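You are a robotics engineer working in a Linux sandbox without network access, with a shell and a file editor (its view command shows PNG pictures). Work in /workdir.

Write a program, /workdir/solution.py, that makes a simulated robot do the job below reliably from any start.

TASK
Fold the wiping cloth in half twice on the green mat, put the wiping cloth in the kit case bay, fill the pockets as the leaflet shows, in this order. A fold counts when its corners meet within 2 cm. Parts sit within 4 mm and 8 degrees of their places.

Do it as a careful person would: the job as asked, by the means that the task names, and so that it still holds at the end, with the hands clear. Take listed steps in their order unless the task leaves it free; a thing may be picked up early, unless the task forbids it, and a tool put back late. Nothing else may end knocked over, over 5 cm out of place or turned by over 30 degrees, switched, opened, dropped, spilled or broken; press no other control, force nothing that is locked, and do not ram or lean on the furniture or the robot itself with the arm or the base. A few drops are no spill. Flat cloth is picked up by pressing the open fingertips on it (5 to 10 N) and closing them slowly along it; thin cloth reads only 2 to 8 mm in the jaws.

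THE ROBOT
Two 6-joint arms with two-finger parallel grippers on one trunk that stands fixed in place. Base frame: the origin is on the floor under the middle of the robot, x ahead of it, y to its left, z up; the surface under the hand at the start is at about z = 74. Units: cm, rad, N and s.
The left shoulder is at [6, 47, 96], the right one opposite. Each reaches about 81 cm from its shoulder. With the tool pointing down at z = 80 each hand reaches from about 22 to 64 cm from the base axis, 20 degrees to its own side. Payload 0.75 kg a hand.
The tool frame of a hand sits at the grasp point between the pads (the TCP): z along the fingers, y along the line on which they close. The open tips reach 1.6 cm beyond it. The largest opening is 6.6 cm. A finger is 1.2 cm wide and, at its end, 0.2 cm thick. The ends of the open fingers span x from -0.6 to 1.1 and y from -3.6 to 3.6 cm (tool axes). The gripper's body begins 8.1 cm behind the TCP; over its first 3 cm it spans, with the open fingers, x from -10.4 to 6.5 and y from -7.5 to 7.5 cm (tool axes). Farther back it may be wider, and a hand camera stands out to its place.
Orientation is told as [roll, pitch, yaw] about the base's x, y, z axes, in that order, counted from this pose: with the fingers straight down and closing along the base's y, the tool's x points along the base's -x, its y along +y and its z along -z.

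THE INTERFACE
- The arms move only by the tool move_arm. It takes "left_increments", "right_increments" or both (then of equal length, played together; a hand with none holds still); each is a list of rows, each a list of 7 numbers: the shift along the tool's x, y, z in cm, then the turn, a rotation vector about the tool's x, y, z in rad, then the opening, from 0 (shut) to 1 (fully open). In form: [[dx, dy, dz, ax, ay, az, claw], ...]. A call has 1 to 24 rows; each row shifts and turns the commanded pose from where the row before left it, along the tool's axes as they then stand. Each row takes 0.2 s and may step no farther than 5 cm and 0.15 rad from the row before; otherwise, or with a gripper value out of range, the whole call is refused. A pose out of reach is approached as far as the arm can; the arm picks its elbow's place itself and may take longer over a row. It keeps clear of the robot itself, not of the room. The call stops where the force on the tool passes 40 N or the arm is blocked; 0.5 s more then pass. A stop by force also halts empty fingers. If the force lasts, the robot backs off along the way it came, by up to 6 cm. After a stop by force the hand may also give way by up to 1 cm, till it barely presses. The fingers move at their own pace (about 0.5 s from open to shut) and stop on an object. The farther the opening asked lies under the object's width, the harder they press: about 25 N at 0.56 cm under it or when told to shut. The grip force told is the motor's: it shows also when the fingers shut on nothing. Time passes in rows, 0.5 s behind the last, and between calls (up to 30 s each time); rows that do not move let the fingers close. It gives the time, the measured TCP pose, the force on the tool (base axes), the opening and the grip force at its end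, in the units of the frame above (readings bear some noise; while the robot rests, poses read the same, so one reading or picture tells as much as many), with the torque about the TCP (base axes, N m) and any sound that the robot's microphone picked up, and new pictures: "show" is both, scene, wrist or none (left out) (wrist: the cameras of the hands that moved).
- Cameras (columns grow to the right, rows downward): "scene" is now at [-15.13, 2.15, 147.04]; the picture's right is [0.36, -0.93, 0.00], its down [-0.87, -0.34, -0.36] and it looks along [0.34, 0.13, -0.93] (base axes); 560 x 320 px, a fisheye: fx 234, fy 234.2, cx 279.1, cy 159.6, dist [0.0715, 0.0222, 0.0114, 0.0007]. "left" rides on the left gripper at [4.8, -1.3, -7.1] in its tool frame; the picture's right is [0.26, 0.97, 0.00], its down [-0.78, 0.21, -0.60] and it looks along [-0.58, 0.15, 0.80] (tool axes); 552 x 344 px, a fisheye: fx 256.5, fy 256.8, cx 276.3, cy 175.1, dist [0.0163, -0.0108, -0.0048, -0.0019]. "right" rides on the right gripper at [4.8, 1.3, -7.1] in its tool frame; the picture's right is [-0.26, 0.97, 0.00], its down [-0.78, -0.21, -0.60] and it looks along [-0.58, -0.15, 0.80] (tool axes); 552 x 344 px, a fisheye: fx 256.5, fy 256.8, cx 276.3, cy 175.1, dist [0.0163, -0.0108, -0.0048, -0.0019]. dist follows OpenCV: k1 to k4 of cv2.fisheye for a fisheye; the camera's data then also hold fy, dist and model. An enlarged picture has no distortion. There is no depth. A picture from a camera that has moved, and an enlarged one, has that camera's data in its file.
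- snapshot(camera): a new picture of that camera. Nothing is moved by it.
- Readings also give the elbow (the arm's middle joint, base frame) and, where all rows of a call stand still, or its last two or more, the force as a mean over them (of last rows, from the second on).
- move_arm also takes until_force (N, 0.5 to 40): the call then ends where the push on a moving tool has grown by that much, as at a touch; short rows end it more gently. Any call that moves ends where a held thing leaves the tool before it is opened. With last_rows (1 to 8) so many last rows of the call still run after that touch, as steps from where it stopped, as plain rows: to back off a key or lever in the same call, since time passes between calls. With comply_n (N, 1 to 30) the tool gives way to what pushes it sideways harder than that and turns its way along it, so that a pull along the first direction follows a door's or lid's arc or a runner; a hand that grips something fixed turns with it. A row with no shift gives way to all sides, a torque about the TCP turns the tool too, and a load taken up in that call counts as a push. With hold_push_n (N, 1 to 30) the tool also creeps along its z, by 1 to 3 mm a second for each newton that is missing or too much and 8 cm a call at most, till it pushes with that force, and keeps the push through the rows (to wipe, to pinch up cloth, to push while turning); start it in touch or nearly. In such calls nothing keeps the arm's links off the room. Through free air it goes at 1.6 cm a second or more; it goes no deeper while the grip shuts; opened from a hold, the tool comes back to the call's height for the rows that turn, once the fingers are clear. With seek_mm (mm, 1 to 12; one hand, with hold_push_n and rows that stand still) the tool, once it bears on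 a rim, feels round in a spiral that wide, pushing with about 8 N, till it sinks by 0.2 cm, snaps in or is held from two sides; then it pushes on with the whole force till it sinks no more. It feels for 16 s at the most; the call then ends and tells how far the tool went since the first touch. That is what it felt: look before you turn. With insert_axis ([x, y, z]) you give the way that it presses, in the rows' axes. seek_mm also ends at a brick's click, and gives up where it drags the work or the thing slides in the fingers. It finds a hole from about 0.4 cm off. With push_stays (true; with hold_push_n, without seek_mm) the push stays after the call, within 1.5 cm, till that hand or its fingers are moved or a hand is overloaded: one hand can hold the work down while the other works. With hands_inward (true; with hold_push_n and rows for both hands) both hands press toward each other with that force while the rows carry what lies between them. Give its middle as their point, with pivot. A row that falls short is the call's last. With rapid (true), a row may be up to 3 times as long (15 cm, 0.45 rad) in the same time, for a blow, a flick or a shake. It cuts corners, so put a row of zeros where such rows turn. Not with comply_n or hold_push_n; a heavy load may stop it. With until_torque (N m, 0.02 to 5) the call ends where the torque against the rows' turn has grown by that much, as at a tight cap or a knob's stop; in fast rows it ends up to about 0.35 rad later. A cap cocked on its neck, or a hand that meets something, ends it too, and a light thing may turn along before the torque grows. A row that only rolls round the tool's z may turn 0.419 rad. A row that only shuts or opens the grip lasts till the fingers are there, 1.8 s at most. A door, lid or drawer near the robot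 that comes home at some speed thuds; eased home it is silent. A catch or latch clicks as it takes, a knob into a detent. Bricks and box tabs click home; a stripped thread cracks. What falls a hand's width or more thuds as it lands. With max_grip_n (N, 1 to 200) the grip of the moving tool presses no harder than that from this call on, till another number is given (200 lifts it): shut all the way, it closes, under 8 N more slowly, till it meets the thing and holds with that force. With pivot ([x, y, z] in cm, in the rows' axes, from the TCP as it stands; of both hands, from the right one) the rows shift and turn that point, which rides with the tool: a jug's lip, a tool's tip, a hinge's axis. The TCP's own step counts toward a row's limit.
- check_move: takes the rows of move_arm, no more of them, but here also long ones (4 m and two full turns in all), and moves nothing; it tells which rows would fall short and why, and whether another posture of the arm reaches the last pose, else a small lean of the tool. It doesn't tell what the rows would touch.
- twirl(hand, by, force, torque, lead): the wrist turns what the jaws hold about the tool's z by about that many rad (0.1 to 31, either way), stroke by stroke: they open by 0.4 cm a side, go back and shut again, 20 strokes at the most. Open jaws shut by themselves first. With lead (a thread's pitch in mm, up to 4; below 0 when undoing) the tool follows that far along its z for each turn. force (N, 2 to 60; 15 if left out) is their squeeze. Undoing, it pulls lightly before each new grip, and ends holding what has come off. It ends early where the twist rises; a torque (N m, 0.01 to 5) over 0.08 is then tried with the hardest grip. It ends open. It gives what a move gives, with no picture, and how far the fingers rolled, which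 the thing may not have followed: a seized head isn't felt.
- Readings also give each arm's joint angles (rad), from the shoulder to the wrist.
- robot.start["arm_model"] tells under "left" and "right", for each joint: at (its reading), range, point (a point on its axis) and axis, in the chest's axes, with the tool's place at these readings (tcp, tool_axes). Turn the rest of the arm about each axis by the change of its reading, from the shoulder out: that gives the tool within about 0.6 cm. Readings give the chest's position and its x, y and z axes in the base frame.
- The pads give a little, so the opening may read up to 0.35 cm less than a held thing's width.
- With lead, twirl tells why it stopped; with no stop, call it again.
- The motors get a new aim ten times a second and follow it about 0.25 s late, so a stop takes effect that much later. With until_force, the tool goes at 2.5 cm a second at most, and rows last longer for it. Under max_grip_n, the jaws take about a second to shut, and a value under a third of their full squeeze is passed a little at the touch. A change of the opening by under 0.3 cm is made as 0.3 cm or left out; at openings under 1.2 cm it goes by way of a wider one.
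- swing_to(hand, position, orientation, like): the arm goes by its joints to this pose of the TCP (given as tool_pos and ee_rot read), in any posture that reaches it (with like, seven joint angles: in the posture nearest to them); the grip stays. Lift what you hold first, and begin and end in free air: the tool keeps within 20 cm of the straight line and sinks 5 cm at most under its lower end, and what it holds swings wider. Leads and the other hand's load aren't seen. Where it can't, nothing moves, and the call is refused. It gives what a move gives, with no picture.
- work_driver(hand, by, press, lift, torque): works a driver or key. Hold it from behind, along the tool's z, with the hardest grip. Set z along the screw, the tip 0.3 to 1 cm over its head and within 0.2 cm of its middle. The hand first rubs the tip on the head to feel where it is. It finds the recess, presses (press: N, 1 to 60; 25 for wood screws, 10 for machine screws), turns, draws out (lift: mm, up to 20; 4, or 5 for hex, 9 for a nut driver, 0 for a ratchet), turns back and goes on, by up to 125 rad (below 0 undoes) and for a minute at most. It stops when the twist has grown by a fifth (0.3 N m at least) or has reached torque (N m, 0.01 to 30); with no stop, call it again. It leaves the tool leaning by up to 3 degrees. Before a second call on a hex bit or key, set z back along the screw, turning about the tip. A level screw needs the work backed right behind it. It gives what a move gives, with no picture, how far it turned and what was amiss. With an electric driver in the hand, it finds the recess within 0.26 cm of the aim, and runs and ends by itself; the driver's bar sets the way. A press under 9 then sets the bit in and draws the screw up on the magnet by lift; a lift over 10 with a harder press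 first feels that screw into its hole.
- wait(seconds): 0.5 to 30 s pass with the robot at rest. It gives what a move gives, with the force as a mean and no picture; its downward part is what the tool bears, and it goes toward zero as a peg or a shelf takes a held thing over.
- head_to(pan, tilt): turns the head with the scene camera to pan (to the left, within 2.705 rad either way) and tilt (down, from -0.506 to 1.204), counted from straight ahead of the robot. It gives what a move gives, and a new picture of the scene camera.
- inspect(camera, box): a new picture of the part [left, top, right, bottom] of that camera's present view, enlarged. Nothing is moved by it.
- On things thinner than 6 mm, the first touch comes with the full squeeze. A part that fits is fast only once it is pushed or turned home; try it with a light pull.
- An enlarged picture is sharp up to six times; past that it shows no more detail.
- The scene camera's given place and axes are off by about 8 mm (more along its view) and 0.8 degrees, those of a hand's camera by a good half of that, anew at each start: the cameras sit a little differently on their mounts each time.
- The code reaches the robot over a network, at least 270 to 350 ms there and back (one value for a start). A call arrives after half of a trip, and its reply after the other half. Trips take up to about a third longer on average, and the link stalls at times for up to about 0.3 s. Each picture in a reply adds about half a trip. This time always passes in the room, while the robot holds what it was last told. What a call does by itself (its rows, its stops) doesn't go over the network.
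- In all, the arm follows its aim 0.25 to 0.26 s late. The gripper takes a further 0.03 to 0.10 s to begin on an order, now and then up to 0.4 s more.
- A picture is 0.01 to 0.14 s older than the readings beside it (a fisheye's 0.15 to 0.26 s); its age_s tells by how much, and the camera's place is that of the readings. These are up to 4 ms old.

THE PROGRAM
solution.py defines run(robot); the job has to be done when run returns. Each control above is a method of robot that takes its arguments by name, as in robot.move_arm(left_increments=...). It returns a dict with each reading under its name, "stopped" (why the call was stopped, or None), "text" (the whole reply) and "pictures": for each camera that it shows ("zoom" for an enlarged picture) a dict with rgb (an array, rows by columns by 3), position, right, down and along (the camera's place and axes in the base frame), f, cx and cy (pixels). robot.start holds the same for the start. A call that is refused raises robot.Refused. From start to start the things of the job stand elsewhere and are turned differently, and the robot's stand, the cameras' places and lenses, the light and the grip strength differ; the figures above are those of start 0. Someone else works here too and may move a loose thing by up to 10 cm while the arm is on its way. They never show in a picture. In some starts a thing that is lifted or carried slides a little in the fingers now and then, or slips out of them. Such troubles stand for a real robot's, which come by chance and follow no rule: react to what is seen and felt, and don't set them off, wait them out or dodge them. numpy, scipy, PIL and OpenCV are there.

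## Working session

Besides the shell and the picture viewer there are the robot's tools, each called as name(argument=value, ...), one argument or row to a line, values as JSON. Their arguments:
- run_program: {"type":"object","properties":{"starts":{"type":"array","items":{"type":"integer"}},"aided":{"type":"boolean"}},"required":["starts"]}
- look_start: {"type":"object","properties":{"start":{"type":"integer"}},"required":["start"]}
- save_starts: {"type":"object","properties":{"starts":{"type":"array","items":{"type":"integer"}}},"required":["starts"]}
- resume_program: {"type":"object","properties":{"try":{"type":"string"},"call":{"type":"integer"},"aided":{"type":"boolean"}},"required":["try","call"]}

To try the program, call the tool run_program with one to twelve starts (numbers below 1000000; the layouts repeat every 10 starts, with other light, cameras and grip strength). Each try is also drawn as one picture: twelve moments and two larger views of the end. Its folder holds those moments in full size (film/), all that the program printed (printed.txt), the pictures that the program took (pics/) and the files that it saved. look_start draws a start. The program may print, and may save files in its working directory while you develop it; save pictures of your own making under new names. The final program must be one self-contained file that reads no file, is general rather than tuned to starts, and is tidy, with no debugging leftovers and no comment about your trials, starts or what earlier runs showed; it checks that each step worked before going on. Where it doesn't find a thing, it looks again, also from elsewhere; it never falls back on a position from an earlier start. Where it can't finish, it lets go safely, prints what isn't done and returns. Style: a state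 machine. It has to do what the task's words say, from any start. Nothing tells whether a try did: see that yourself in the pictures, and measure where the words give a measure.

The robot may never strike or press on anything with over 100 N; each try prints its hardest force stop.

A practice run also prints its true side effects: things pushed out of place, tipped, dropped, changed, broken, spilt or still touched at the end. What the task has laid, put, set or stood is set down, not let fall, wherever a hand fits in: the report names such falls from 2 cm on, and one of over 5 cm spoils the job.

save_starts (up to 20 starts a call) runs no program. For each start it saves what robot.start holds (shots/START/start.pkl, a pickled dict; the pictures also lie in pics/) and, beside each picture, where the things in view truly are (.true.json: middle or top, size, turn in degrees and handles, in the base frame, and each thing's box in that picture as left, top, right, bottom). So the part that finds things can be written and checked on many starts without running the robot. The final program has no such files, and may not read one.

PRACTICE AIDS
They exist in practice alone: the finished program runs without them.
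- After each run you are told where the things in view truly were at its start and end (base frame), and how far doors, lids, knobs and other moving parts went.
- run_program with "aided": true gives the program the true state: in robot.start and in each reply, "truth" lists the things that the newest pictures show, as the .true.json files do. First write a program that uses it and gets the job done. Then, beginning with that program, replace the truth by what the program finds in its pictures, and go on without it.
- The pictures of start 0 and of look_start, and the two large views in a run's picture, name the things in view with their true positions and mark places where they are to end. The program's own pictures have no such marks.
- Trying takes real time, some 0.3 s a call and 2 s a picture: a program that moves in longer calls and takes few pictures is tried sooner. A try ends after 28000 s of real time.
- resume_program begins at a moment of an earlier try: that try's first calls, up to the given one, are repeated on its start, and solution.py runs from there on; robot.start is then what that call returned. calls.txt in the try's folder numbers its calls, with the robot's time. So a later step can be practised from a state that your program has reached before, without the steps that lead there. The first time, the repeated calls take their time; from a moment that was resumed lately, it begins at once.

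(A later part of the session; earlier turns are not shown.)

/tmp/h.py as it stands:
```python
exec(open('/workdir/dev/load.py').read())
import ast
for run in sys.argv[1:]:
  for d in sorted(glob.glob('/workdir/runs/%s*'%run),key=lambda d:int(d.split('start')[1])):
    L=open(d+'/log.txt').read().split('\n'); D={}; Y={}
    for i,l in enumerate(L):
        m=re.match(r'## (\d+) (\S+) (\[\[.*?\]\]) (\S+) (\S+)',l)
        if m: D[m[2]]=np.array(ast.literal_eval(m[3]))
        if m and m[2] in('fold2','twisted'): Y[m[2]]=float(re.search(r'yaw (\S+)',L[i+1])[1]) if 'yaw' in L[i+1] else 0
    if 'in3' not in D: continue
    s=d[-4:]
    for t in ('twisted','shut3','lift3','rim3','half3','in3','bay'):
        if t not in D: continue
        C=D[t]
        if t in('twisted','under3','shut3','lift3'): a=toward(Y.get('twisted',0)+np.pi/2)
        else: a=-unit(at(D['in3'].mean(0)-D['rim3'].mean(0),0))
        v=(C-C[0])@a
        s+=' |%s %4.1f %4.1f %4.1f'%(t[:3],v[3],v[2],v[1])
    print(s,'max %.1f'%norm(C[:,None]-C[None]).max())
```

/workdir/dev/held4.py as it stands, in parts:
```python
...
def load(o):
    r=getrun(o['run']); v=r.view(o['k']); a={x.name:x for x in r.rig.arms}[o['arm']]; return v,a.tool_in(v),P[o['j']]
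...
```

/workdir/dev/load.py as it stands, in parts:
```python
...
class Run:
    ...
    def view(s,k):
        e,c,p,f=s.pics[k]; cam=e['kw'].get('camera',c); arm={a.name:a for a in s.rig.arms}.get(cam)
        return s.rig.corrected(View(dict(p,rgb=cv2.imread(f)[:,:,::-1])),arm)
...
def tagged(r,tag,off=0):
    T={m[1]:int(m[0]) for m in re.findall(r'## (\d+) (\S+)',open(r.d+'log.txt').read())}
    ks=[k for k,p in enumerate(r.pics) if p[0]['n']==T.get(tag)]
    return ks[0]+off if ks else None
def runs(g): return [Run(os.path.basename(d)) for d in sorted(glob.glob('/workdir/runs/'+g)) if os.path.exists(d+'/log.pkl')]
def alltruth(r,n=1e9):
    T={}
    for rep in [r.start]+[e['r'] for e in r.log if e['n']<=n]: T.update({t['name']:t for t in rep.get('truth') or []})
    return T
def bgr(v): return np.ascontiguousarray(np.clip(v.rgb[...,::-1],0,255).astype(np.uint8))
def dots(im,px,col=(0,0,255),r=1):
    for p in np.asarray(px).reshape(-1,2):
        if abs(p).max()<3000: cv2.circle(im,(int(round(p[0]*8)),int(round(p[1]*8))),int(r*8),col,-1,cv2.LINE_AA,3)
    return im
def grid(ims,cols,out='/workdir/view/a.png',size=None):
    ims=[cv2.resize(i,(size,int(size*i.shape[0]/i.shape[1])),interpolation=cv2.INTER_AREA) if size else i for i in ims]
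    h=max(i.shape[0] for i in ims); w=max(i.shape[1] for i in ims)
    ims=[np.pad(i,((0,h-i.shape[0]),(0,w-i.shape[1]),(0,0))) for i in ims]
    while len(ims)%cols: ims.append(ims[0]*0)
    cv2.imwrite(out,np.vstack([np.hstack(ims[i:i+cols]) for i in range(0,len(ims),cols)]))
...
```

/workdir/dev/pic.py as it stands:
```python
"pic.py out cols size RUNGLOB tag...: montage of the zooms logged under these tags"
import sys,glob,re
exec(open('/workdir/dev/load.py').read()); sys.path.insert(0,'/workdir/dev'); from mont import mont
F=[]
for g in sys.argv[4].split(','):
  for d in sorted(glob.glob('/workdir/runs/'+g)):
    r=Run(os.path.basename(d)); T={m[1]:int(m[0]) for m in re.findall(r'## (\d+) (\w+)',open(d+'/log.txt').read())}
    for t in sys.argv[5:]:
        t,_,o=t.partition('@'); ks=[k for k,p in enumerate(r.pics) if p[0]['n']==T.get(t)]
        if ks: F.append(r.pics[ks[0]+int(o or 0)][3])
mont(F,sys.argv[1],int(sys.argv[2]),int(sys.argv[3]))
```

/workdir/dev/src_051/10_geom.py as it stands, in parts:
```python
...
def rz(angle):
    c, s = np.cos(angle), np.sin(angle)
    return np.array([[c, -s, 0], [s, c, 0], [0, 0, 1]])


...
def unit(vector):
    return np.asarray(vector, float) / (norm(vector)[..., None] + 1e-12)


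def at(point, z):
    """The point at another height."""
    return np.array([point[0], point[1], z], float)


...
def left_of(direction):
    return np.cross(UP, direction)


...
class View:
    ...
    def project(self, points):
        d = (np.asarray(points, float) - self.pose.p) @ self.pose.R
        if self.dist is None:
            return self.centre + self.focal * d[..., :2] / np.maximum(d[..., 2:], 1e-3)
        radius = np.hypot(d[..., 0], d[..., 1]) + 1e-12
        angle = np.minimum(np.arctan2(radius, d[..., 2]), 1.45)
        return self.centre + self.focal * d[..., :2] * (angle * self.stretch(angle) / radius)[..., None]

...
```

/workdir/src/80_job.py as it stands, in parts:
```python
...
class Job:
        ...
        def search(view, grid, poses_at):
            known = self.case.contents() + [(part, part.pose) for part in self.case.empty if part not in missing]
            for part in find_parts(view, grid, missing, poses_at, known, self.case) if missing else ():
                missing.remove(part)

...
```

```bash
cd /workdir; for r in 046 047 049 051; do python3 /tmp/h.py $r | sed "s/^/$r /"; done | awk '{print substr($2,length($2),1), $0}' | sort -s -k1,1 | sed -e 's/|hal[^|]*//' -e 's/|in3[^|]*//' | cut -c1-140; for r in 046_start70 047_start164; do grep -n -A3 "offsets = {arm" runs/$r/solution.py; grep -n "^OPT" runs/$r/solution.py; done; grep -n "BAY_\|def bay" -A1 src/50_parts.py | head -40
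```

```text
0 046 rt70 |twi -1.3 -0.2 -0.4 |shu -1.2  0.1 -0.2 |lif -1.2  0.1 -0.1 |rim -1.3  6.0  4.7 |bay -1.1  6.0  4.1 max 7.7
0 047 t130 |twi -0.7 -1.2 -2.1 |shu -0.7 -1.2 -2.1 |lif -0.7 -1.3 -2.3 |rim -1.0 -1.8 -2.8 |bay -0.8 -1.4 -2.9 max 3.0
0 047 t220 |twi -0.7 -1.1 -2.1 |shu -0.7 -1.0 -2.0 |lif -0.8 -1.1 -2.2 |rim -0.8 -1.0 -2.1 |bay -0.9 -1.0 -2.6 max 2.7
0 049 t360 |twi -0.9  0.2 -0.7 |shu -0.9  0.3 -0.6 |lif -1.0  0.2 -0.7 |rim -0.9  0.5 -0.4 |bay -1.0  0.6 -0.7 max 1.7
0 051 1010 |twi -0.6  0.9  0.3 |shu -0.6  0.9  0.3 |lif -0.5  1.0  0.4 |rim -0.5  1.0  0.5 |bay -0.5  1.1  0.2 max 1.7
1 046 rt81 |twi -1.1  1.4  0.1 |shu -1.1  1.5  0.1 |lif -1.1  1.5  0.1 |rim -1.0  1.8  0.5 |bay -0.8  2.1  0.4 max 3.1
1 046 t101 |twi -0.7  0.6 -0.2 |shu -0.7  0.6 -0.2 |lif -0.7  0.5 -0.7 |rim -0.8  0.4 -0.9 |bay -0.5  0.3 -1.0 max 1.5
1 047 t231 |twi -1.1  0.8 -0.5 |shu -0.9  0.9 -0.7 |lif -0.9  0.9 -0.6 |rim -1.0  0.8 -0.6 |bay -0.9  1.3 -0.3 max 2.3
1 049 t371 |twi -1.8 -0.4 -2.0 |shu -1.9 -0.5 -2.0 |lif -1.8 -0.4 -2.2 |rim -2.4 -0.9 -3.0 |bay -1.9 -0.8 -2.7 max 3.0
1 051 1001 |twi -1.1 -1.0  0.3 |shu -1.0 -0.9  0.4 |lif -1.0 -0.9  0.3 |rim -1.1 -0.5  0.8 |bay -1.2  0.3  0.4 max 1.6
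2 046 rt92 |twi -0.9  1.1  0.4 |shu -0.9  1.2  0.2 |lif -0.9  1.2  0.2 |rim -0.8  1.7  0.8 |bay -0.7  2.1  0.7 max 3.0
2 047 t142 |twi -0.6 -1.0 -2.0 |shu -0.6 -1.0 -1.9 |lif -0.6 -1.0 -2.3 |rim -0.7 -1.0 -2.4 |bay -0.8 -0.9 -2.5 max 2.7
2 049 t382 |twi  0.5 -0.1  0.3 |shu  0.5 -0.2  0.3 |lif  0.4 -0.2  0.2 |rim  0.7 -0.2 -0.1 |bay  0.5 -0.1 -0.2 max 3.1
3 046 rt23 |twi  0.3  0.3 -0.2 |shu  0.2  0.2 -0.1 |lif  0.2  0.2 -0.1 |rim  0.1  0.2  0.4 |bay -0.5 -0.5 -0.1 max 2.2
3 047 t153 |twi -0.7  0.3 -0.1 |shu -0.7  0.4 -0.0 |lif -0.6  0.5 -0.4 |rim -0.5  0.5 -0.5 |bay -0.2  0.4 -1.0 max 1.6
3 049 t393 |twi -0.5 -0.6 -1.0 |shu -0.5 -0.6 -1.0 |lif -0.5 -0.6 -1.2 |rim -0.5 -0.7 -1.6 |bay -0.1 -0.3 -1.8 max 1.9
4 046 art4 |twi  0.5  0.3 -1.2 |shu  0.5  0.3 -1.1 |lif  0.5  0.3 -1.1 |rim  0.7  0.6 -0.5 |bay  1.0  1.0  0.1 max 2.2
4 047 t164 |twi -0.6 -0.6 -1.4 |shu -0.6 -0.6 -1.4 |lif -0.9 -0.9 -1.9 |rim -0.8 -0.8 -2.1 |bay -1.1 -1.2 -2.9 max 3.3
4 049 t404 |twi -1.4  0.6 -0.9 |shu -1.4  0.7 -0.9 |lif -1.3  0.7 -0.8 |rim -1.5  0.7 -0.8 |bay -1.4  0.6 -0.8 max 2.1
4 049 t464 |twi -1.3 -0.0 -1.4 |shu -1.4 -0.1 -1.5 |lif -1.3 -0.1 -1.7 |rim -1.4 -0.1 -1.7 |bay -1.3 -0.5 -2.0 max 2.1
4 051 1014 |twi -1.1 -0.1 -1.0 |shu -1.1  0.1 -0.9 |lif -1.2  0.1 -1.2 |rim -1.2  0.1 -1.5 |bay -1.1  0.2 -1.4 max 1.6
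5 046 rt15 |twi  0.8  0.3  0.7 |shu  0.7  0.4  0.6 |lif  0.7  0.3  0.5 |rim  0.7  0.3  0.7 |bay  0.9  0.2  0.9 max 2.0
5 047 t125 |twi -0.8 -1.2 -1.9 |shu -0.8 -1.2 -1.9 |lif -0.7 -1.1 -1.9 |rim -0.9 -1.0 -1.7 |bay -0.8 -1.0 -2.2 max 2.3
5 047 t175 |twi -0.7 -0.4 -1.3 |shu -0.7 -0.4 -1.3 |lif -0.8 -0.4 -1.6 |rim -0.8 -0.1 -1.5 |bay -0.8 -0.3 -1.8 max 2.0
5 051 1005 |twi -0.6  0.9  0.1 |shu -0.6  0.8  0.1 |lif -0.9  0.7 -0.7 |rim -1.3  0.3 -1.1 |bay -1.5  0.2 -1.5 max 1.8
6 046 rt36 |twi  0.5  0.2 -0.5 |shu  0.5  0.0 -0.5 |lif  0.4  0.0 -0.6 |rim -0.1 -0.4 -0.9 |bay -1.1 -5.6 -6.1 max 9.5
6 047 t186 |twi -0.4 -1.4 -1.4 |shu -0.4 -1.3 -1.4 |lif -0.4 -1.3 -1.3 |rim -0.4 -1.7 -1.2 |bay -0.2 -1.3 -1.1 max 3.3
6 049 t426 |twi -0.8  0.2 -0.8 |shu -0.8  0.1 -0.9 |lif -0.8  0.2 -1.0 |rim -0.8  0.2 -1.0 |bay -0.9  0.2 -1.6 max 1.8
6 049 t476 |twi -0.8 -0.6 -1.5 |shu -0.9 -0.7 -1.5 |lif -0.9 -0.6 -1.5 |rim -0.6 -0.9 -1.7 |bay -1.0 -1.1 -2.3 max 2.4
7 046 rt47 |twi  0.2  0.2 -0.6 |shu  0.2  0.4 -0.1 |lif  0.2  0.5  0.3 |rim  0.2 -0.6  0.9 |bay  0.3  0.9  1.5 max 4.5
7 047 t197 |twi -0.7  1.2  0.5 |shu -0.7  1.2  0.5 |lif -0.7  1.3  0.4 |rim -0.2  2.5  1.9 |bay -0.4  1.9  0.6 max 2.4
7 049 t437 |twi -0.8 -0.0 -1.0 |shu -1.0 -0.1 -1.0 |lif -0.9 -0.0 -1.0 |rim -1.0  0.1 -0.9 |bay -1.0  0.2 -1.3 max 1.6
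8 047 t208 |twi -0.6  0.0 -0.7 |shu -0.6  0.0 -0.7 |lif -0.6  0.0 -1.4 |rim -0.4  0.2 -1.7 |bay  0.0  0.2 -1.9 max 2.1
8 049 t448 |twi  1.0 -0.5  0.6 |shu  1.0 -0.3  0.6 |lif  0.7 -0.4  0.4 |rim  1.0 -0.3  0.4 |bay  0.5 -0.4  0.1 max 3.5
9 046 rt69 |twi -0.8  0.4 -0.4 |shu -0.9  0.4 -1.1 |lif -0.9  0.1 -1.4 |rim -0.8  0.2 -1.4 |bay -0.6  0.3 -1.4 max 2.3
9 047 t219 |twi -0.6 -0.2 -1.0 |shu -0.6 -0.3 -1.1 |lif -0.6 -0.2 -1.6 |rim -0.6 -0.3 -1.6 |bay -0.5 -0.3 -2.2 max 2.7
9 049 t459 |twi -0.5  0.5  0.1 |shu -0.5  0.5  0.1 |lif -0.5  0.6  0.1 |rim -0.5  0.7 -0.0 |bay -0.4  1.0 -0.0 max 1.7
706:    offsets = {arm: left_of(ahead) * arm.side * (length / 2 - 1.9) for arm in rig.arms}
707-    turns = {arm: tilt(-ahead, 0.01) @ across(arm, [at(centre + offsets[arm] + ahead, TABLE)], ahead)
708-             for arm in rig.arms}
709-
1995:OPT=dict(S=1,pin2=1,ax=0,ay=0,lift=0,lean=.8,advance=0)
710:    offsets = {arm: left_of(ahead) * arm.side * (length / 2 - 1.9) for arm in rig.arms}
711-    turns = {arm: tilt(-ahead, 0.01) @ across(arm, [at(centre + offsets[arm] + ahead, TABLE)], ahead)
712-             for arm in rig.arms}
713-
2029:OPT=dict(ax=0,advance=.55,inset=4.5,hem=3.0,top=10.7)
310:    BAY_CENTRE, BAY_SIDES = np.array([0.0, -5.9, 0.0]), np.array([24.4, 19.4, 0.0])
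311-
--
323:    def bay(self):
324-        """The bay's middle, the way into it from the mat, and how far its edge and the case's wall lie before it."""
--
326:        centre, entry = at(placed(self.BAY_CENTRE, self.pose), 0), toward(heading(entry))
327:        return Bay(centre, entry, abs(entry @ self.pose.R) @ self.BAY_SIDES / 2,
328-                   ((centre - self.corners(0)) @ entry).max())
```

```bash
cd /workdir; python3 dev/pic.py view/a.png 6 320 '052_start50[012345689],052_start510,052_start514,052_start507' lift3 rim3
```

```text
(no output)
```

View /workdir/view/a.png

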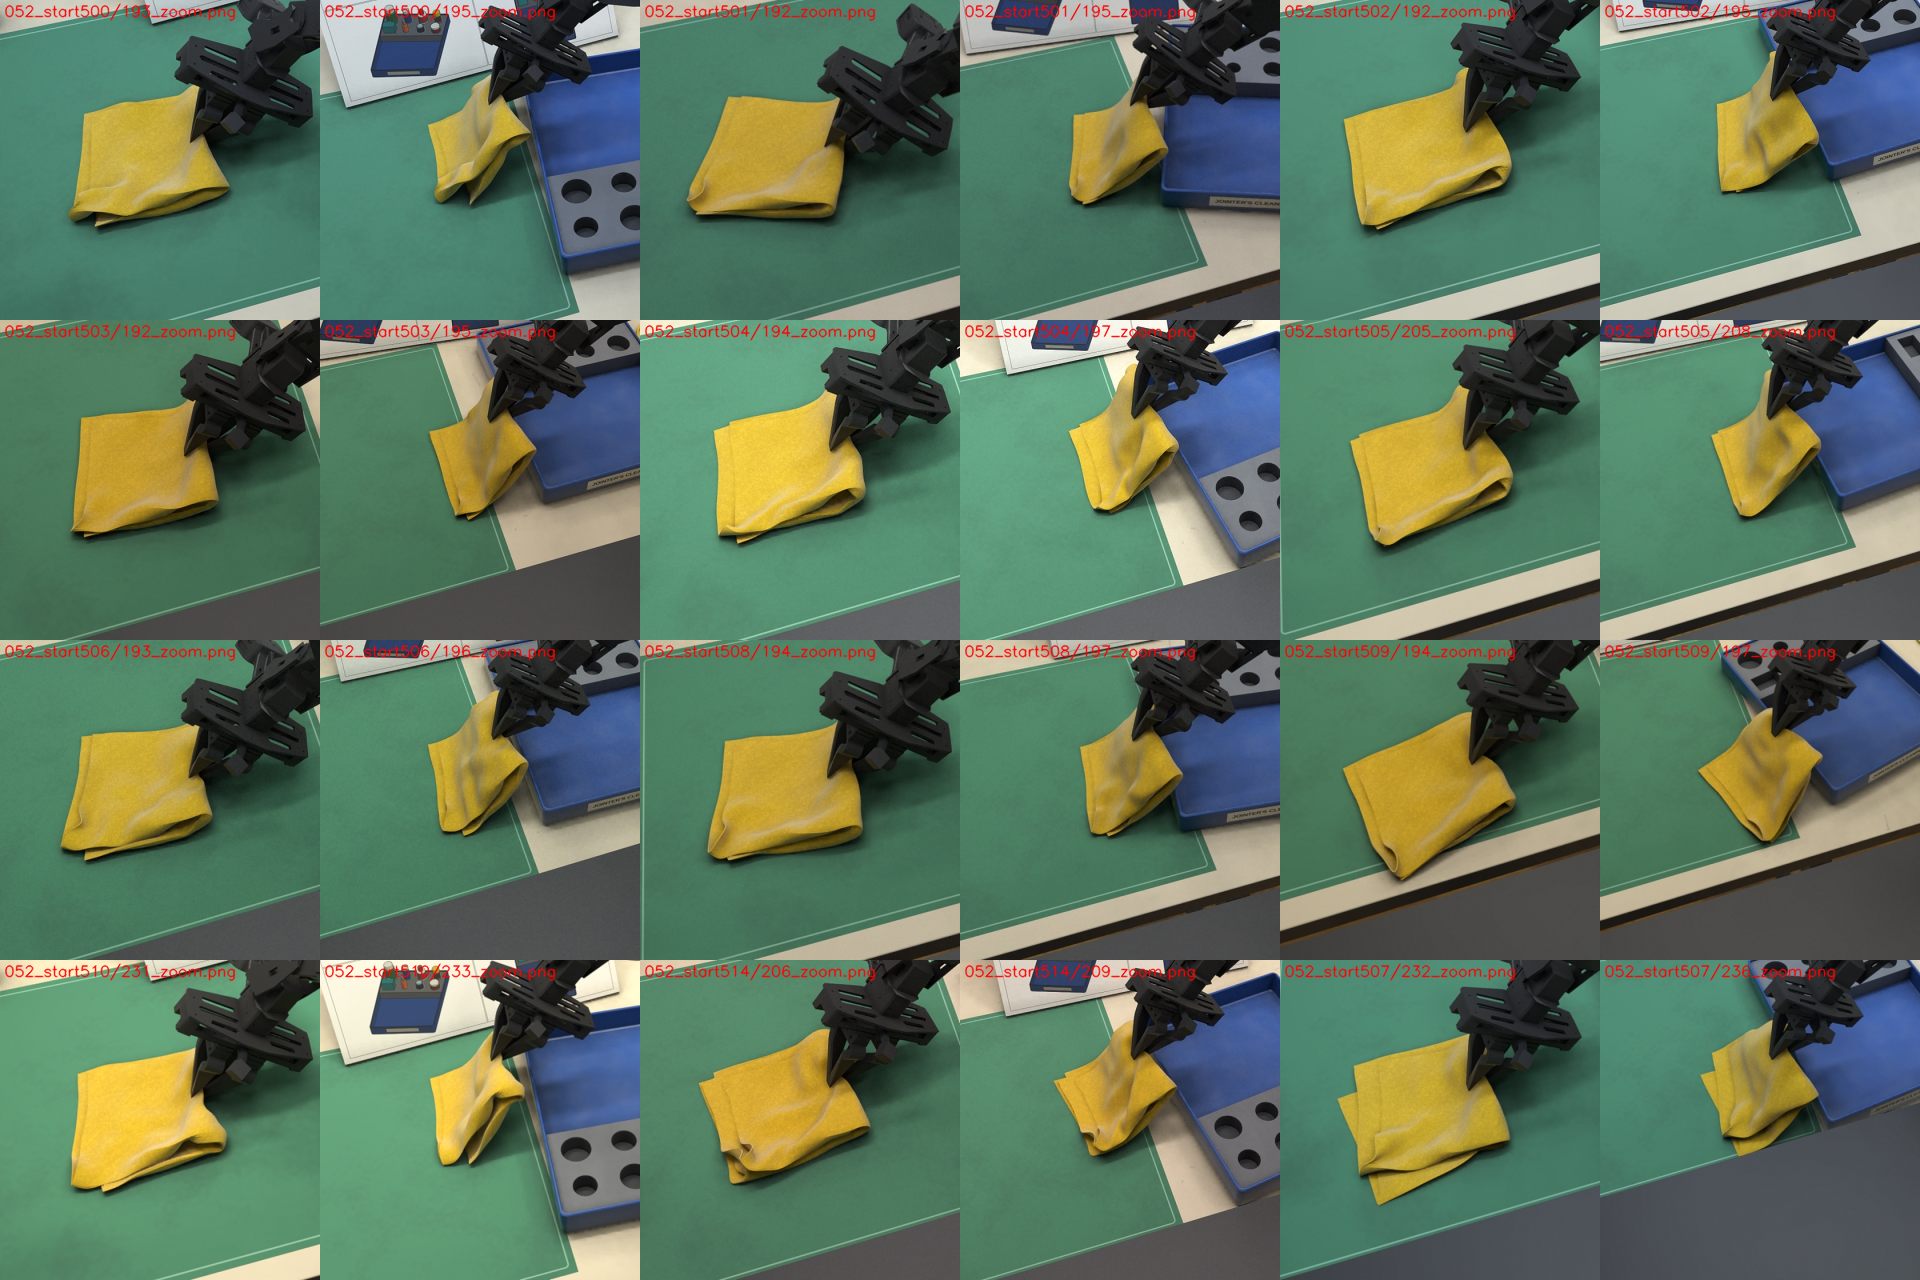

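```bash
cd /workdir; python3 dev/pic.py view/a.png 6 320 '052_start50[012345689],052_start510,051_start1010,049_start360' under3 shut3; grep -H "^gap" runs/052*/log.txt runs/051*/log.txt runs/049_start360/log.txt | sed 's/runs.//;s/.log.txt//' | tr '\n' ' '
```

```text
052_start500:gap 0.47 052_start501:gap 0.99 052_start502:gap 0.8 052_start503:gap 0.81 052_start504:gap 0.82 052_start505:gap 0.87 052_start506:gap 0.42 052_start507:gap 0.46 052_start508:gap 0.77 052_start509:gap 0.53 052_start510:gap 0.45 052_start514:gap 0.4 051_start1001:gap 0.55 051_start1005:gap 0.43 051_start1010:gap 0.78 051_start1014:gap 0.81 049_start360:gap 0.43 
```

View /workdir/view/a.png

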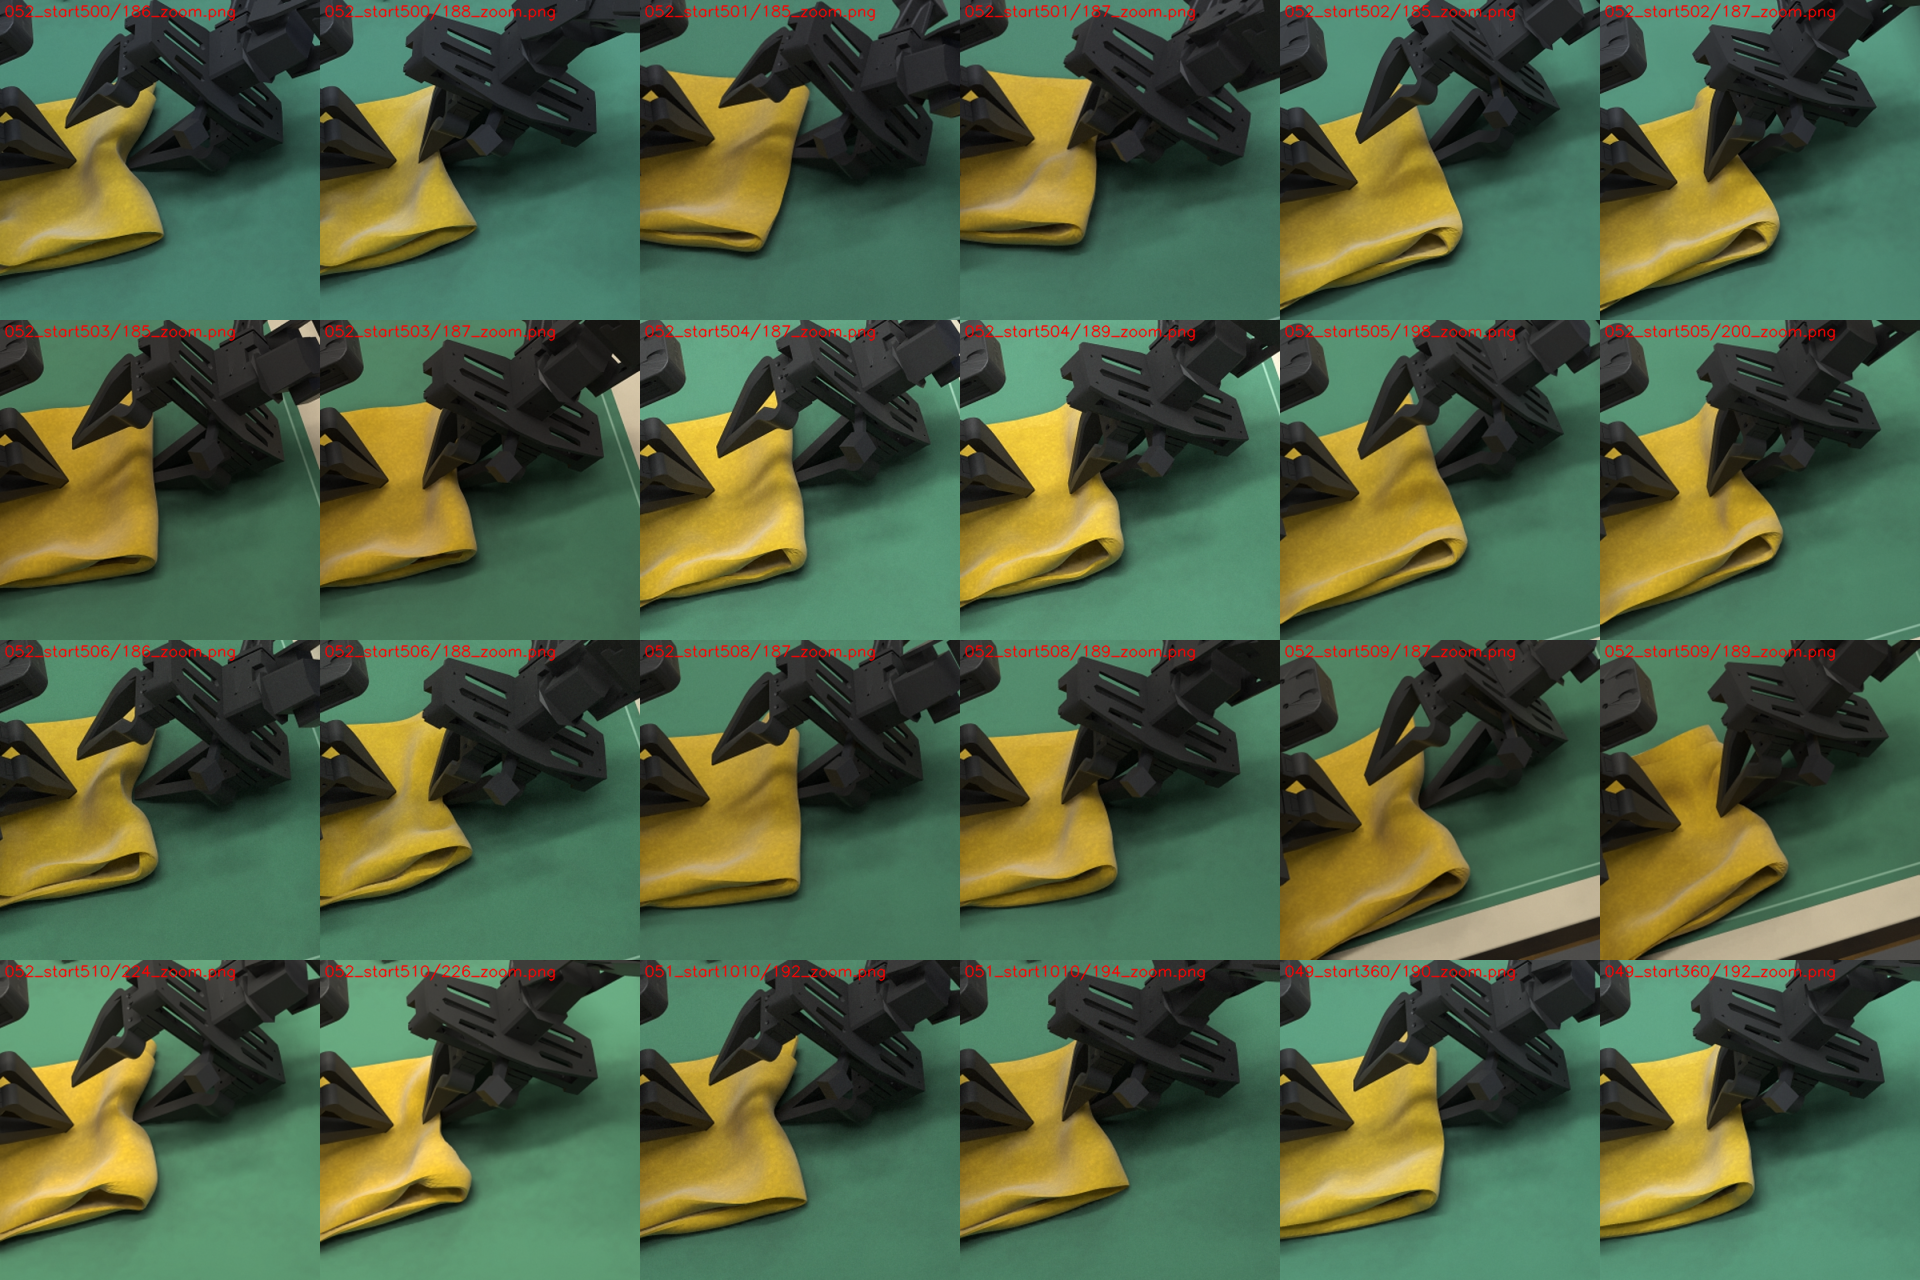

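```bash
cd /workdir; cat > /tmp/q.py <<'E'
exec(open('/workdir/dev/load.py').read())
import ast
ims=[]
for r in runs('052*')+runs('051*')+runs('049*'):
    L=open(r.d+'/log.txt').read().split('\n'); D={}; N={}
    for i,l in enumerate(L):
        m=re.match(r'## (\d+) (\S+) (\[\[.*?\]\]) (\S+) (\S+)',l)
        if m: D[m[2]]=np.array(ast.literal_eval(m[3])); N[m[2]]=(int(m[1]),m[5])
    if 'in3' not in D: continue
    a=-unit(at(D['in3'].mean(0)-D['rim3'].mean(0),0))
    s=r.d[-5:-1]
    for t in ('lift3','rim3'):
        e=[e for e in r.log if e['n']<=N[t][0] and 'right_tool_pos' in e['r']][-1]['r']
        p=np.array(e['right_tool_pos']); 
        s+=' |%s tcp z %.1f top %s corner0 back %.1f side %.1f z %s'%(t,p[2]-74,N[t][1],(D[t][0]-p)@a,(D[t][0]-p)@left_of(a),(D[t][:,2]-74).round(1))
    print(s,' du %.1f'%((D['bay'][2]-D['bay'][0])@a-(D['twisted'][2]-D['twisted'][0])@a))
r=Run('052_start504'); k=tagged(r,'start'); v=r.view(k); im=bgr(v); T=alltruth(r,40)
print({k:(t.get('centre'),t.get('size'),t.get('top_z')) for k,t in T.items() if 'leaf' in k or 'mat' in k or 'case' in k or 'cloth' in k})
C=np.array(T['wiping cloth']['own_corners']); print(C); px=v.project(C); dots(im,px,r=1.5); c=px[2].astype(int)
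cv2.imwrite('view/a.png',cv2.resize(im[max(0,c[1]-80):c[1]+80,c[0]-120:c[0]+120],None,fx=4,fy=4,interpolation=cv2.INTER_CUBIC))
E
python3 /tmp/q.py; sed -n 300,335p src/50_parts.py
```

```text
t500 |lift3 tcp z 2.0 top 77.7 corner0 back 11.8 side -7.1 z [0.1 0.6 0.1 0.2] |rim3 tcp z 9.3 top 85.1 corner0 back 8.0 side -5.7 z [0.1 0.4 0.1 0.2]  du 1.8
t501 |lift3 tcp z 2.7 top 77.6 corner0 back 13.4 side -8.0 z [0.1 0.7 0.5 0.2] |rim3 tcp z 10.3 top 85.1 corner0 back 9.5 side -6.0 z [0.1 0.6 0.4 0.2]  du -0.4
t502 |lift3 tcp z 3.6 top 77.9 corner0 back 13.7 side -6.3 z [0.1 0.6 0.6 0.3] |rim3 tcp z 11.2 top 85.7 corner0 back 6.7 side -8.6 z [0.1 0.7 0.4 0.2]  du -0.3
t503 |lift3 tcp z 1.8 top 78.4 corner0 back 11.0 side -11.6 z [0.1 0.7 0.6 0.2] |rim3 tcp z 8.8 top 85.6 corner0 back 7.8 side -8.4 z [0.1 0.6 0.6 0.2]  du -0.1
t504 |lift3 tcp z 2.6 top 78.8 corner0 back 12.2 side -10.0 z [0.1 0.8 0.2 0.3] |rim3 tcp z 9.7 top 85.9 corner0 back 7.7 side -8.9 z [0.1 0.6 0.2 0.2]  du -0.2
t505 |lift3 tcp z 2.7 top 78.7 corner0 back 13.7 side -6.5 z [0.1 0.7 0.4 0.2] |rim3 tcp z 10.0 top 85.8 corner0 back 8.1 side -7.0 z [0.1 0.6 0.4 0.1]  du -0.4
t506 |lift3 tcp z 3.0 top 78.0 corner0 back 12.5 side -9.3 z [0.1 0.9 0.4 0.2] |rim3 tcp z 10.3 top 85.1 corner0 back 9.0 side -7.2 z [0.1 0.5 0.3 0.2]  du -0.6
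t507 |lift3 tcp z 3.3 top 77.8 corner0 back 15.8 side -3.7 z [0.1 0.5 0.3 0.1] |rim3 tcp z 10.8 top 85.4 corner0 back 10.7 side -5.5 z [0.1 1.3 0.1 0.1]  du -0.3
t508 |lift3 tcp z 2.5 top 78.4 corner0 back 12.1 side -8.3 z [0.1 0.7 0.4 0.2] |rim3 tcp z 10.2 top 85.9 corner0 back 7.3 side -7.5 z [0.1 0.6 0.2 0.2]  du -0.4
t509 |lift3 tcp z 2.7 top 77.7 corner0 back 12.9 side -8.6 z [0.1 0.6 0.4 0.2] |rim3 tcp z 9.7 top 84.5 corner0 back 9.7 side -6.4 z [0.1 0.6 0.4 0.2]  du 0.1
t510 |lift3 tcp z 2.1 top 77.9 corner0 back 12.7 side -6.2 z [0.1 0.7 0.3 0.2] |rim3 tcp z 9.5 top 84.8 corner0 back 8.6 side -5.9 z [0.1 0.4 0.2 0.2]  du 0.6
t514 |lift3 tcp z 2.4 top 78.1 corner0 back 14.6 side -7.9 z [0.1 0.7 0.5 0.1] |rim3 tcp z 9.5 top 84.5 corner0 back 10.7 side -7.8 z [0.1 0.6 0.5 0.1]  du -0.6
1001 |lift3 tcp z 2.8 top 78.4 corner0 back 10.2 side -9.7 z [0.1 1.8 0.4 0.3] |rim3 tcp z 10.2 top 86.0 corner0 back 6.7 side -7.9 z [0.1 0.1 0.3 0.4]  du 1.3
1005 |lift3 tcp z 2.6 top 77.9 corner0 back 10.9 side -10.5 z [0.1 0.7 0.2 0.2] |rim3 tcp z 10.0 top 85.0 corner0 back 9.5 side -6.2 z [0.1 0.5 0.2 0.2]  du -0.4
1010 |lift3 tcp z 2.0 top 77.1 corner0 back 12.5 side -5.9 z [0.1 0.6 0.2 0.2] |rim3 tcp z 9.7 top 84.9 corner0 back 8.0 side -5.6 z [0.1 0.4 0.1 0.2]  du 0.2
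1014 |lift3 tcp z 2.5 top 78.8 corner0 back 13.5 side -6.8 z [0.1 0.7 0.4 0.2] |rim3 tcp z 9.6 top 85.9 corner0 back 7.8 side -7.9 z [0.1 0.6 0.2 0.2]  du 0.2
t360 |lift3 tcp z 2.0 top 77.7 corner0 back 13.1 side -7.2 z [0.1 0.7 0.3 0.2] |rim3 tcp z 9.8 top 85.4 corner0 back 8.3 side -7.2 z [0.1 0.5 0.2 0.2]  du 0.4
t371 |lift3 tcp z 2.4 top 78.6 corner0 back 10.6 side -9.5 z [0.1 0.6 0.2 0.1] |rim3 tcp z 10.4 top 86.7 corner0 back 7.4 side -6.5 z [0.1 0.7 0.2 0.1]  du -0.2
t382 |lift3 tcp z 3.5 top 77.7 corner0 back 13.8 side -6.7 z [0.1 0.5 0.3 0.3] |rim3 tcp z 11.0 top 85.4 corner0 back 7.6 side -7.6 z [0.1 0.5 0.3 0.3]  du 0.1
t393 |lift3 tcp z 1.6 top 78.9 corner0 back 11.5 side -10.4 z [0.1 0.8 0.6 0.3] |rim3 tcp z 8.7 top 86.2 corner0 back 6.6 side -9.5 z [0.1 0.6 0.4 0.3]  du 0.3
t404 |lift3 tcp z 2.1 top 78.0 corner0 back 12.6 side -8.5 z [0.1 0.7 0.3 0.2] |rim3 tcp z 9.7 top 85.4 corner0 back 7.7 side -8.1 z [0.1 0.5 0.2 0.2]  du 0.0
t426 |lift3 tcp z 3.2 top 78.8 corner0 back 12.4 side -8.9 z [0.1 0.8 0.4 0.2] |rim3 tcp z 10.2 top 85.6 corner0 back 9.0 side -6.3 z [0.1 0.7 0.2 0.2]  du 0.2
t437 |lift3 tcp z 3.1 top 78.8 corner0 back 13.1 side -5.8 z [0.1 0.8 0.5 0.3] |rim3 tcp z 10.8 top 86.4 corner0 back 7.3 side -6.7 z [0.1 0.6 0.2 0.2]  du 0.2
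t448 |lift3 tcp z 2.4 top 77.4 corner0 back 10.6 side -10.4 z [0.1 0.7 0.3 0.3] |rim3 tcp z 9.8 top 84.8 corner0 back 7.4 side -8.2 z [0.1 0.2 0.3 0.2]  du -0.1
t459 |lift3 tcp z 3.2 top 78.7 corner0 back 11.7 side -7.2 z [0.1 0.6 0.4 0.2] |rim3 tcp z 10.0 top 85.4 corner0 back 7.4 side -6.2 z [0.1 0.5 0.1 0.3]  du 0.5
t464 |lift3 tcp z 2.4 top 78.9 corner0 back 12.0 side -9.3 z [0.1 0.7 0.5 0.2] |rim3 tcp z 9.6 top 86.0 corner0 back 7.9 side -7.7 z [0.1 0.6 0.2 0.2]  du -0.4
t476 |lift3 tcp z 2.9 top 79.0 corner0 back 12.1 side -9.5 z [0.1 0.7 0.3 0.3] |rim3 tcp z 10.0 top 86.2 corner0 back 6.7 side -8.8 z [0.1 0.6 0.1 0.2]  du -0.4
{'wiping cloth': ([41.3, 4.7, 74.5], None, 77.3), 'green mat': (None, [44.0, 44.0], None), 'kit case bay': (None, [24.4, 19.4], None), 'kit case': ([39.5, -34.6, 76.0], [25.6, 32.4, 4.0], None), 'leaflet': ([72.9, -22.5, 87.3], [42.0, 19.3, 26.5], None)}
[[ 48.7  21.7  74.1]
 [ 48.8 -10.7  74.1]
 [ 49.  -11.5  74.2]
 [ 49.2  20.1  74.2]]

# ---------------------------------------------------------------- the case

Bay = namedtuple("Bay", "centre entry to_edge to_wall")


class Case:
    """The kit case. Its frame has the origin under its middle and y toward the foam."""

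    WIDTH, LENGTH, RIM, WALL, FOAM, FOAM_EDGE, DEPTH, PLAY = 25.6, 32.4, 4.0, 0.5, 3.6, 4.1, 2.4, 0.1
    BAY_CENTRE, BAY_SIDES = np.array([0.0, -5.9, 0.0]), np.array([24.4, 19.4, 0.0])

    def __init__(self, parts):
        self.parts, self.empty = parts, list(parts)
        self.pose = self.home = None

    def seat(self, part):
        """The pose of the part in its pocket."""
        return composed(self.pose, Pose(part.pocket + UP * (self.FOAM - self.DEPTH), np.eye(3)))

    def contents(self):
        return [(part, self.seat(part)) for part in self.parts if part not in self.empty]

    def bay(self):
        """The bay's middle, the way into it from the mat, and how far its edge and the case's wall lie before it."""
        entry = max((*self.pose.R.T[:2], *-self.pose.R.T[:2]), key=lambda axis: axis @ -LEFT)
        centre, entry = at(placed(self.BAY_CENTRE, self.pose), 0), toward(heading(entry))
        return Bay(centre, entry, abs(entry @ self.pose.R) @ self.BAY_SIDES / 2,
                   ((centre - self.corners(0)) @ entry).max())

    def mouth(self, part):
        """The middle of the part's pocket at the top of the foam."""
        return placed(part.pocket + UP * self.FOAM, self.pose)

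    def covers(self, point):
        return all(abs(seen_from(self.pose, point)[:2]) < [self.WIDTH / 2, self.LENGTH / 2])
```

View /workdir/view/a.png

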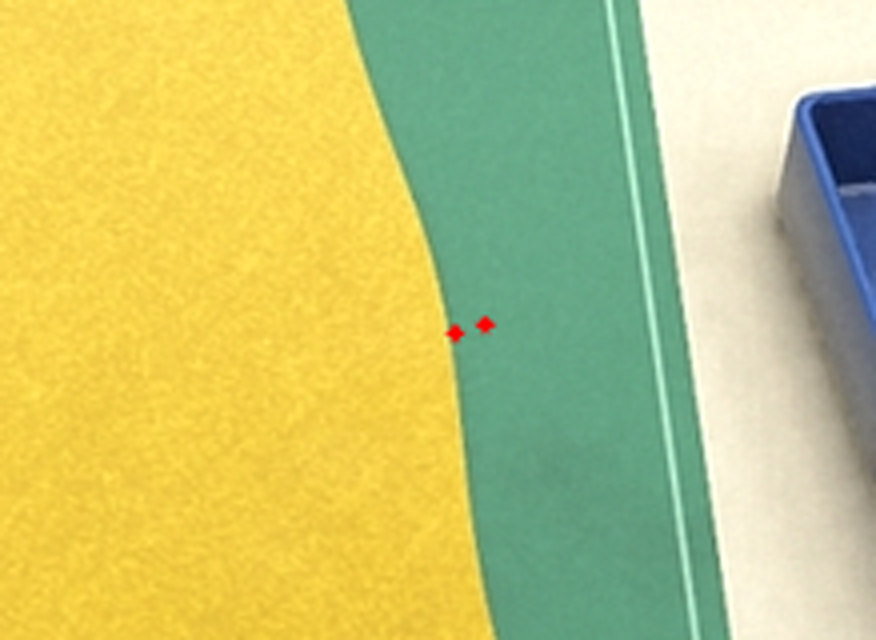

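```bash
cd /workdir; cat > /tmp/q.py <<'E'
exec(open('/workdir/dev/load.py').read())
import ast
ims=[]
for n in ('052_start504','052_start514','051_start1014'):
    r=Run(n); L=open(r.d+'/log.txt').read()
    for tag in('start','lift1'):
        C=np.array(ast.literal_eval(re.search(r'## \d+ %s (\[\[.*?\]\])'%tag,L)[1])); print(n,tag,C.tolist())
        if tag=='start':
            v=r.view(tagged(r,tag)); im=bgr(v); px=v.project(C); dots(im,px,r=1); c=px[2].astype(int)
            ims.append(cv2.resize(im[max(0,c[1]-50):c[1]+50,c[0]-80:c[0]+80],None,fx=4,fy=4,interpolation=cv2.INTER_CUBIC))
grid(ims,3)
for r in runs('052*'):
    T={t['name']:t for t in r.start['truth']}; T=dict(alltruth(r,25),**T)
    C=np.array(T['wiping cloth']['own_corners']); l=T.get('leaflet'); m=T['green mat']
    if l:
        R=rz(np.radians(l['yaw'])); q=abs((C-l['centre'])@R)[:,:2]-np.array(l['size'][:2])/2
        print(r.d[-4:-1],'leaflet',l['centre'],l['yaw'],'gap',q.max(1).min().round(1),'mat',np.round(r.mat,2),{k:v for k,v in m.items() if k in('top','middle','yaw')})
E
python3 /tmp/q.py
```

```text
052_start504 start [[28.6, 19.7, 74.1], [33.4, -12.2, 74.1], [65.4, -8.0, 74.4], [60.6, 23.9, 74.1]]
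052_start504 lift1 [[30.7, 20.7, 74.1], [34.8, -11.4, 74.1], [60.5, -8.6, 74.1], [55.5, 22.8, 74.1]]
052_start514 start [[28.5, 19.8, 74.1], [33.4, -12.2, 74.1], [65.4, -8.0, 74.4], [60.6, 24.0, 74.1]]
052_start514 lift1 [[31.5, 20.8, 74.1], [35.7, -11.2, 74.1], [60.7, -8.5, 74.1], [55.2, 22.7, 74.1]]
051_start1014 start [[28.6, 19.7, 74.1], [33.4, -12.2, 74.1], [65.4, -8.0, 74.4], [60.6, 23.9, 74.1]]
051_start1014 lift1 [[30.9, 20.7, 74.1], [34.7, -11.4, 74.1], [60.4, -8.6, 74.1], [55.6, 23.0, 74.1]]
500 leaflet [77.6, -9.1, 87.3] -85.0 gap 2.0 mat [48.4  10.08 -0.  ] {'top': [48.5, 10.0, 74.0], 'yaw': -90.0}
501 leaflet [80.2, -20.1, 87.3] -96.0 gap 5.5 mat [48.38  0.03  0.01] {'top': [48.5, 0.0, 74.0], 'yaw': -90.0}
502 leaflet [81.1, -18.3, 87.3] -93.0 gap 7.9 mat [48.26 -0.    0.01] {'top': [48.5, 0.0, 74.0], 'yaw': -90.0}
503 leaflet [75.2, -14.9, 87.3] -94.0 gap 11.3 mat [42.94  5.12 -0.02] {'top': [43.5, 5.0, 74.0], 'yaw': -90.0}
504 leaflet [73.6, -22.4, 87.3] -92.0 gap -1.0 mat [43.75  5.31 -0.01] {'top': [43.5, 5.0, 74.0], 'yaw': -90.0}
505 leaflet [80.3, -11.3, 87.3] -92.0 gap 3.6 mat [48.92  0.09 -0.01] {'top': [48.5, 0.0, 74.0], 'yaw': -90.0}
506 leaflet [72.6, -17.7, 87.3] -90.0 gap 2.3 mat [43.75  4.55 -0.01] {'top': [43.5, 5.0, 74.0], 'yaw': -90.0}
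507 leaflet [71.1, -24.4, 87.3] -90.0 gap 0.9 mat [43.36  5.1   0.  ] {'top': [43.5, 5.0, 74.0], 'yaw': -90.0}
508 leaflet [80.4, -30.6, 87.3] -90.0 gap 5.3 mat [49.04  0.5   0.01] {'top': [48.5, 0.0, 74.0], 'yaw': -90.0}
509 leaflet [80.7, -20.3, 87.3] -90.0 gap 12.6 mat [49.19  0.1   0.01] {'top': [48.5, 0.0, 74.0], 'yaw': -90.0}
510 leaflet [77.6, -9.1, 87.3] -85.0 gap 2.0 mat [48.38 10.04 -0.  ] {'top': [48.5, 10.0, 74.0], 'yaw': -90.0}
514 leaflet [73.6, -22.4, 87.3] -92.0 gap -1.0 mat [43.73  5.4  -0.  ] {'top': [43.5, 5.0, 74.0], 'yaw': -90.0}
```

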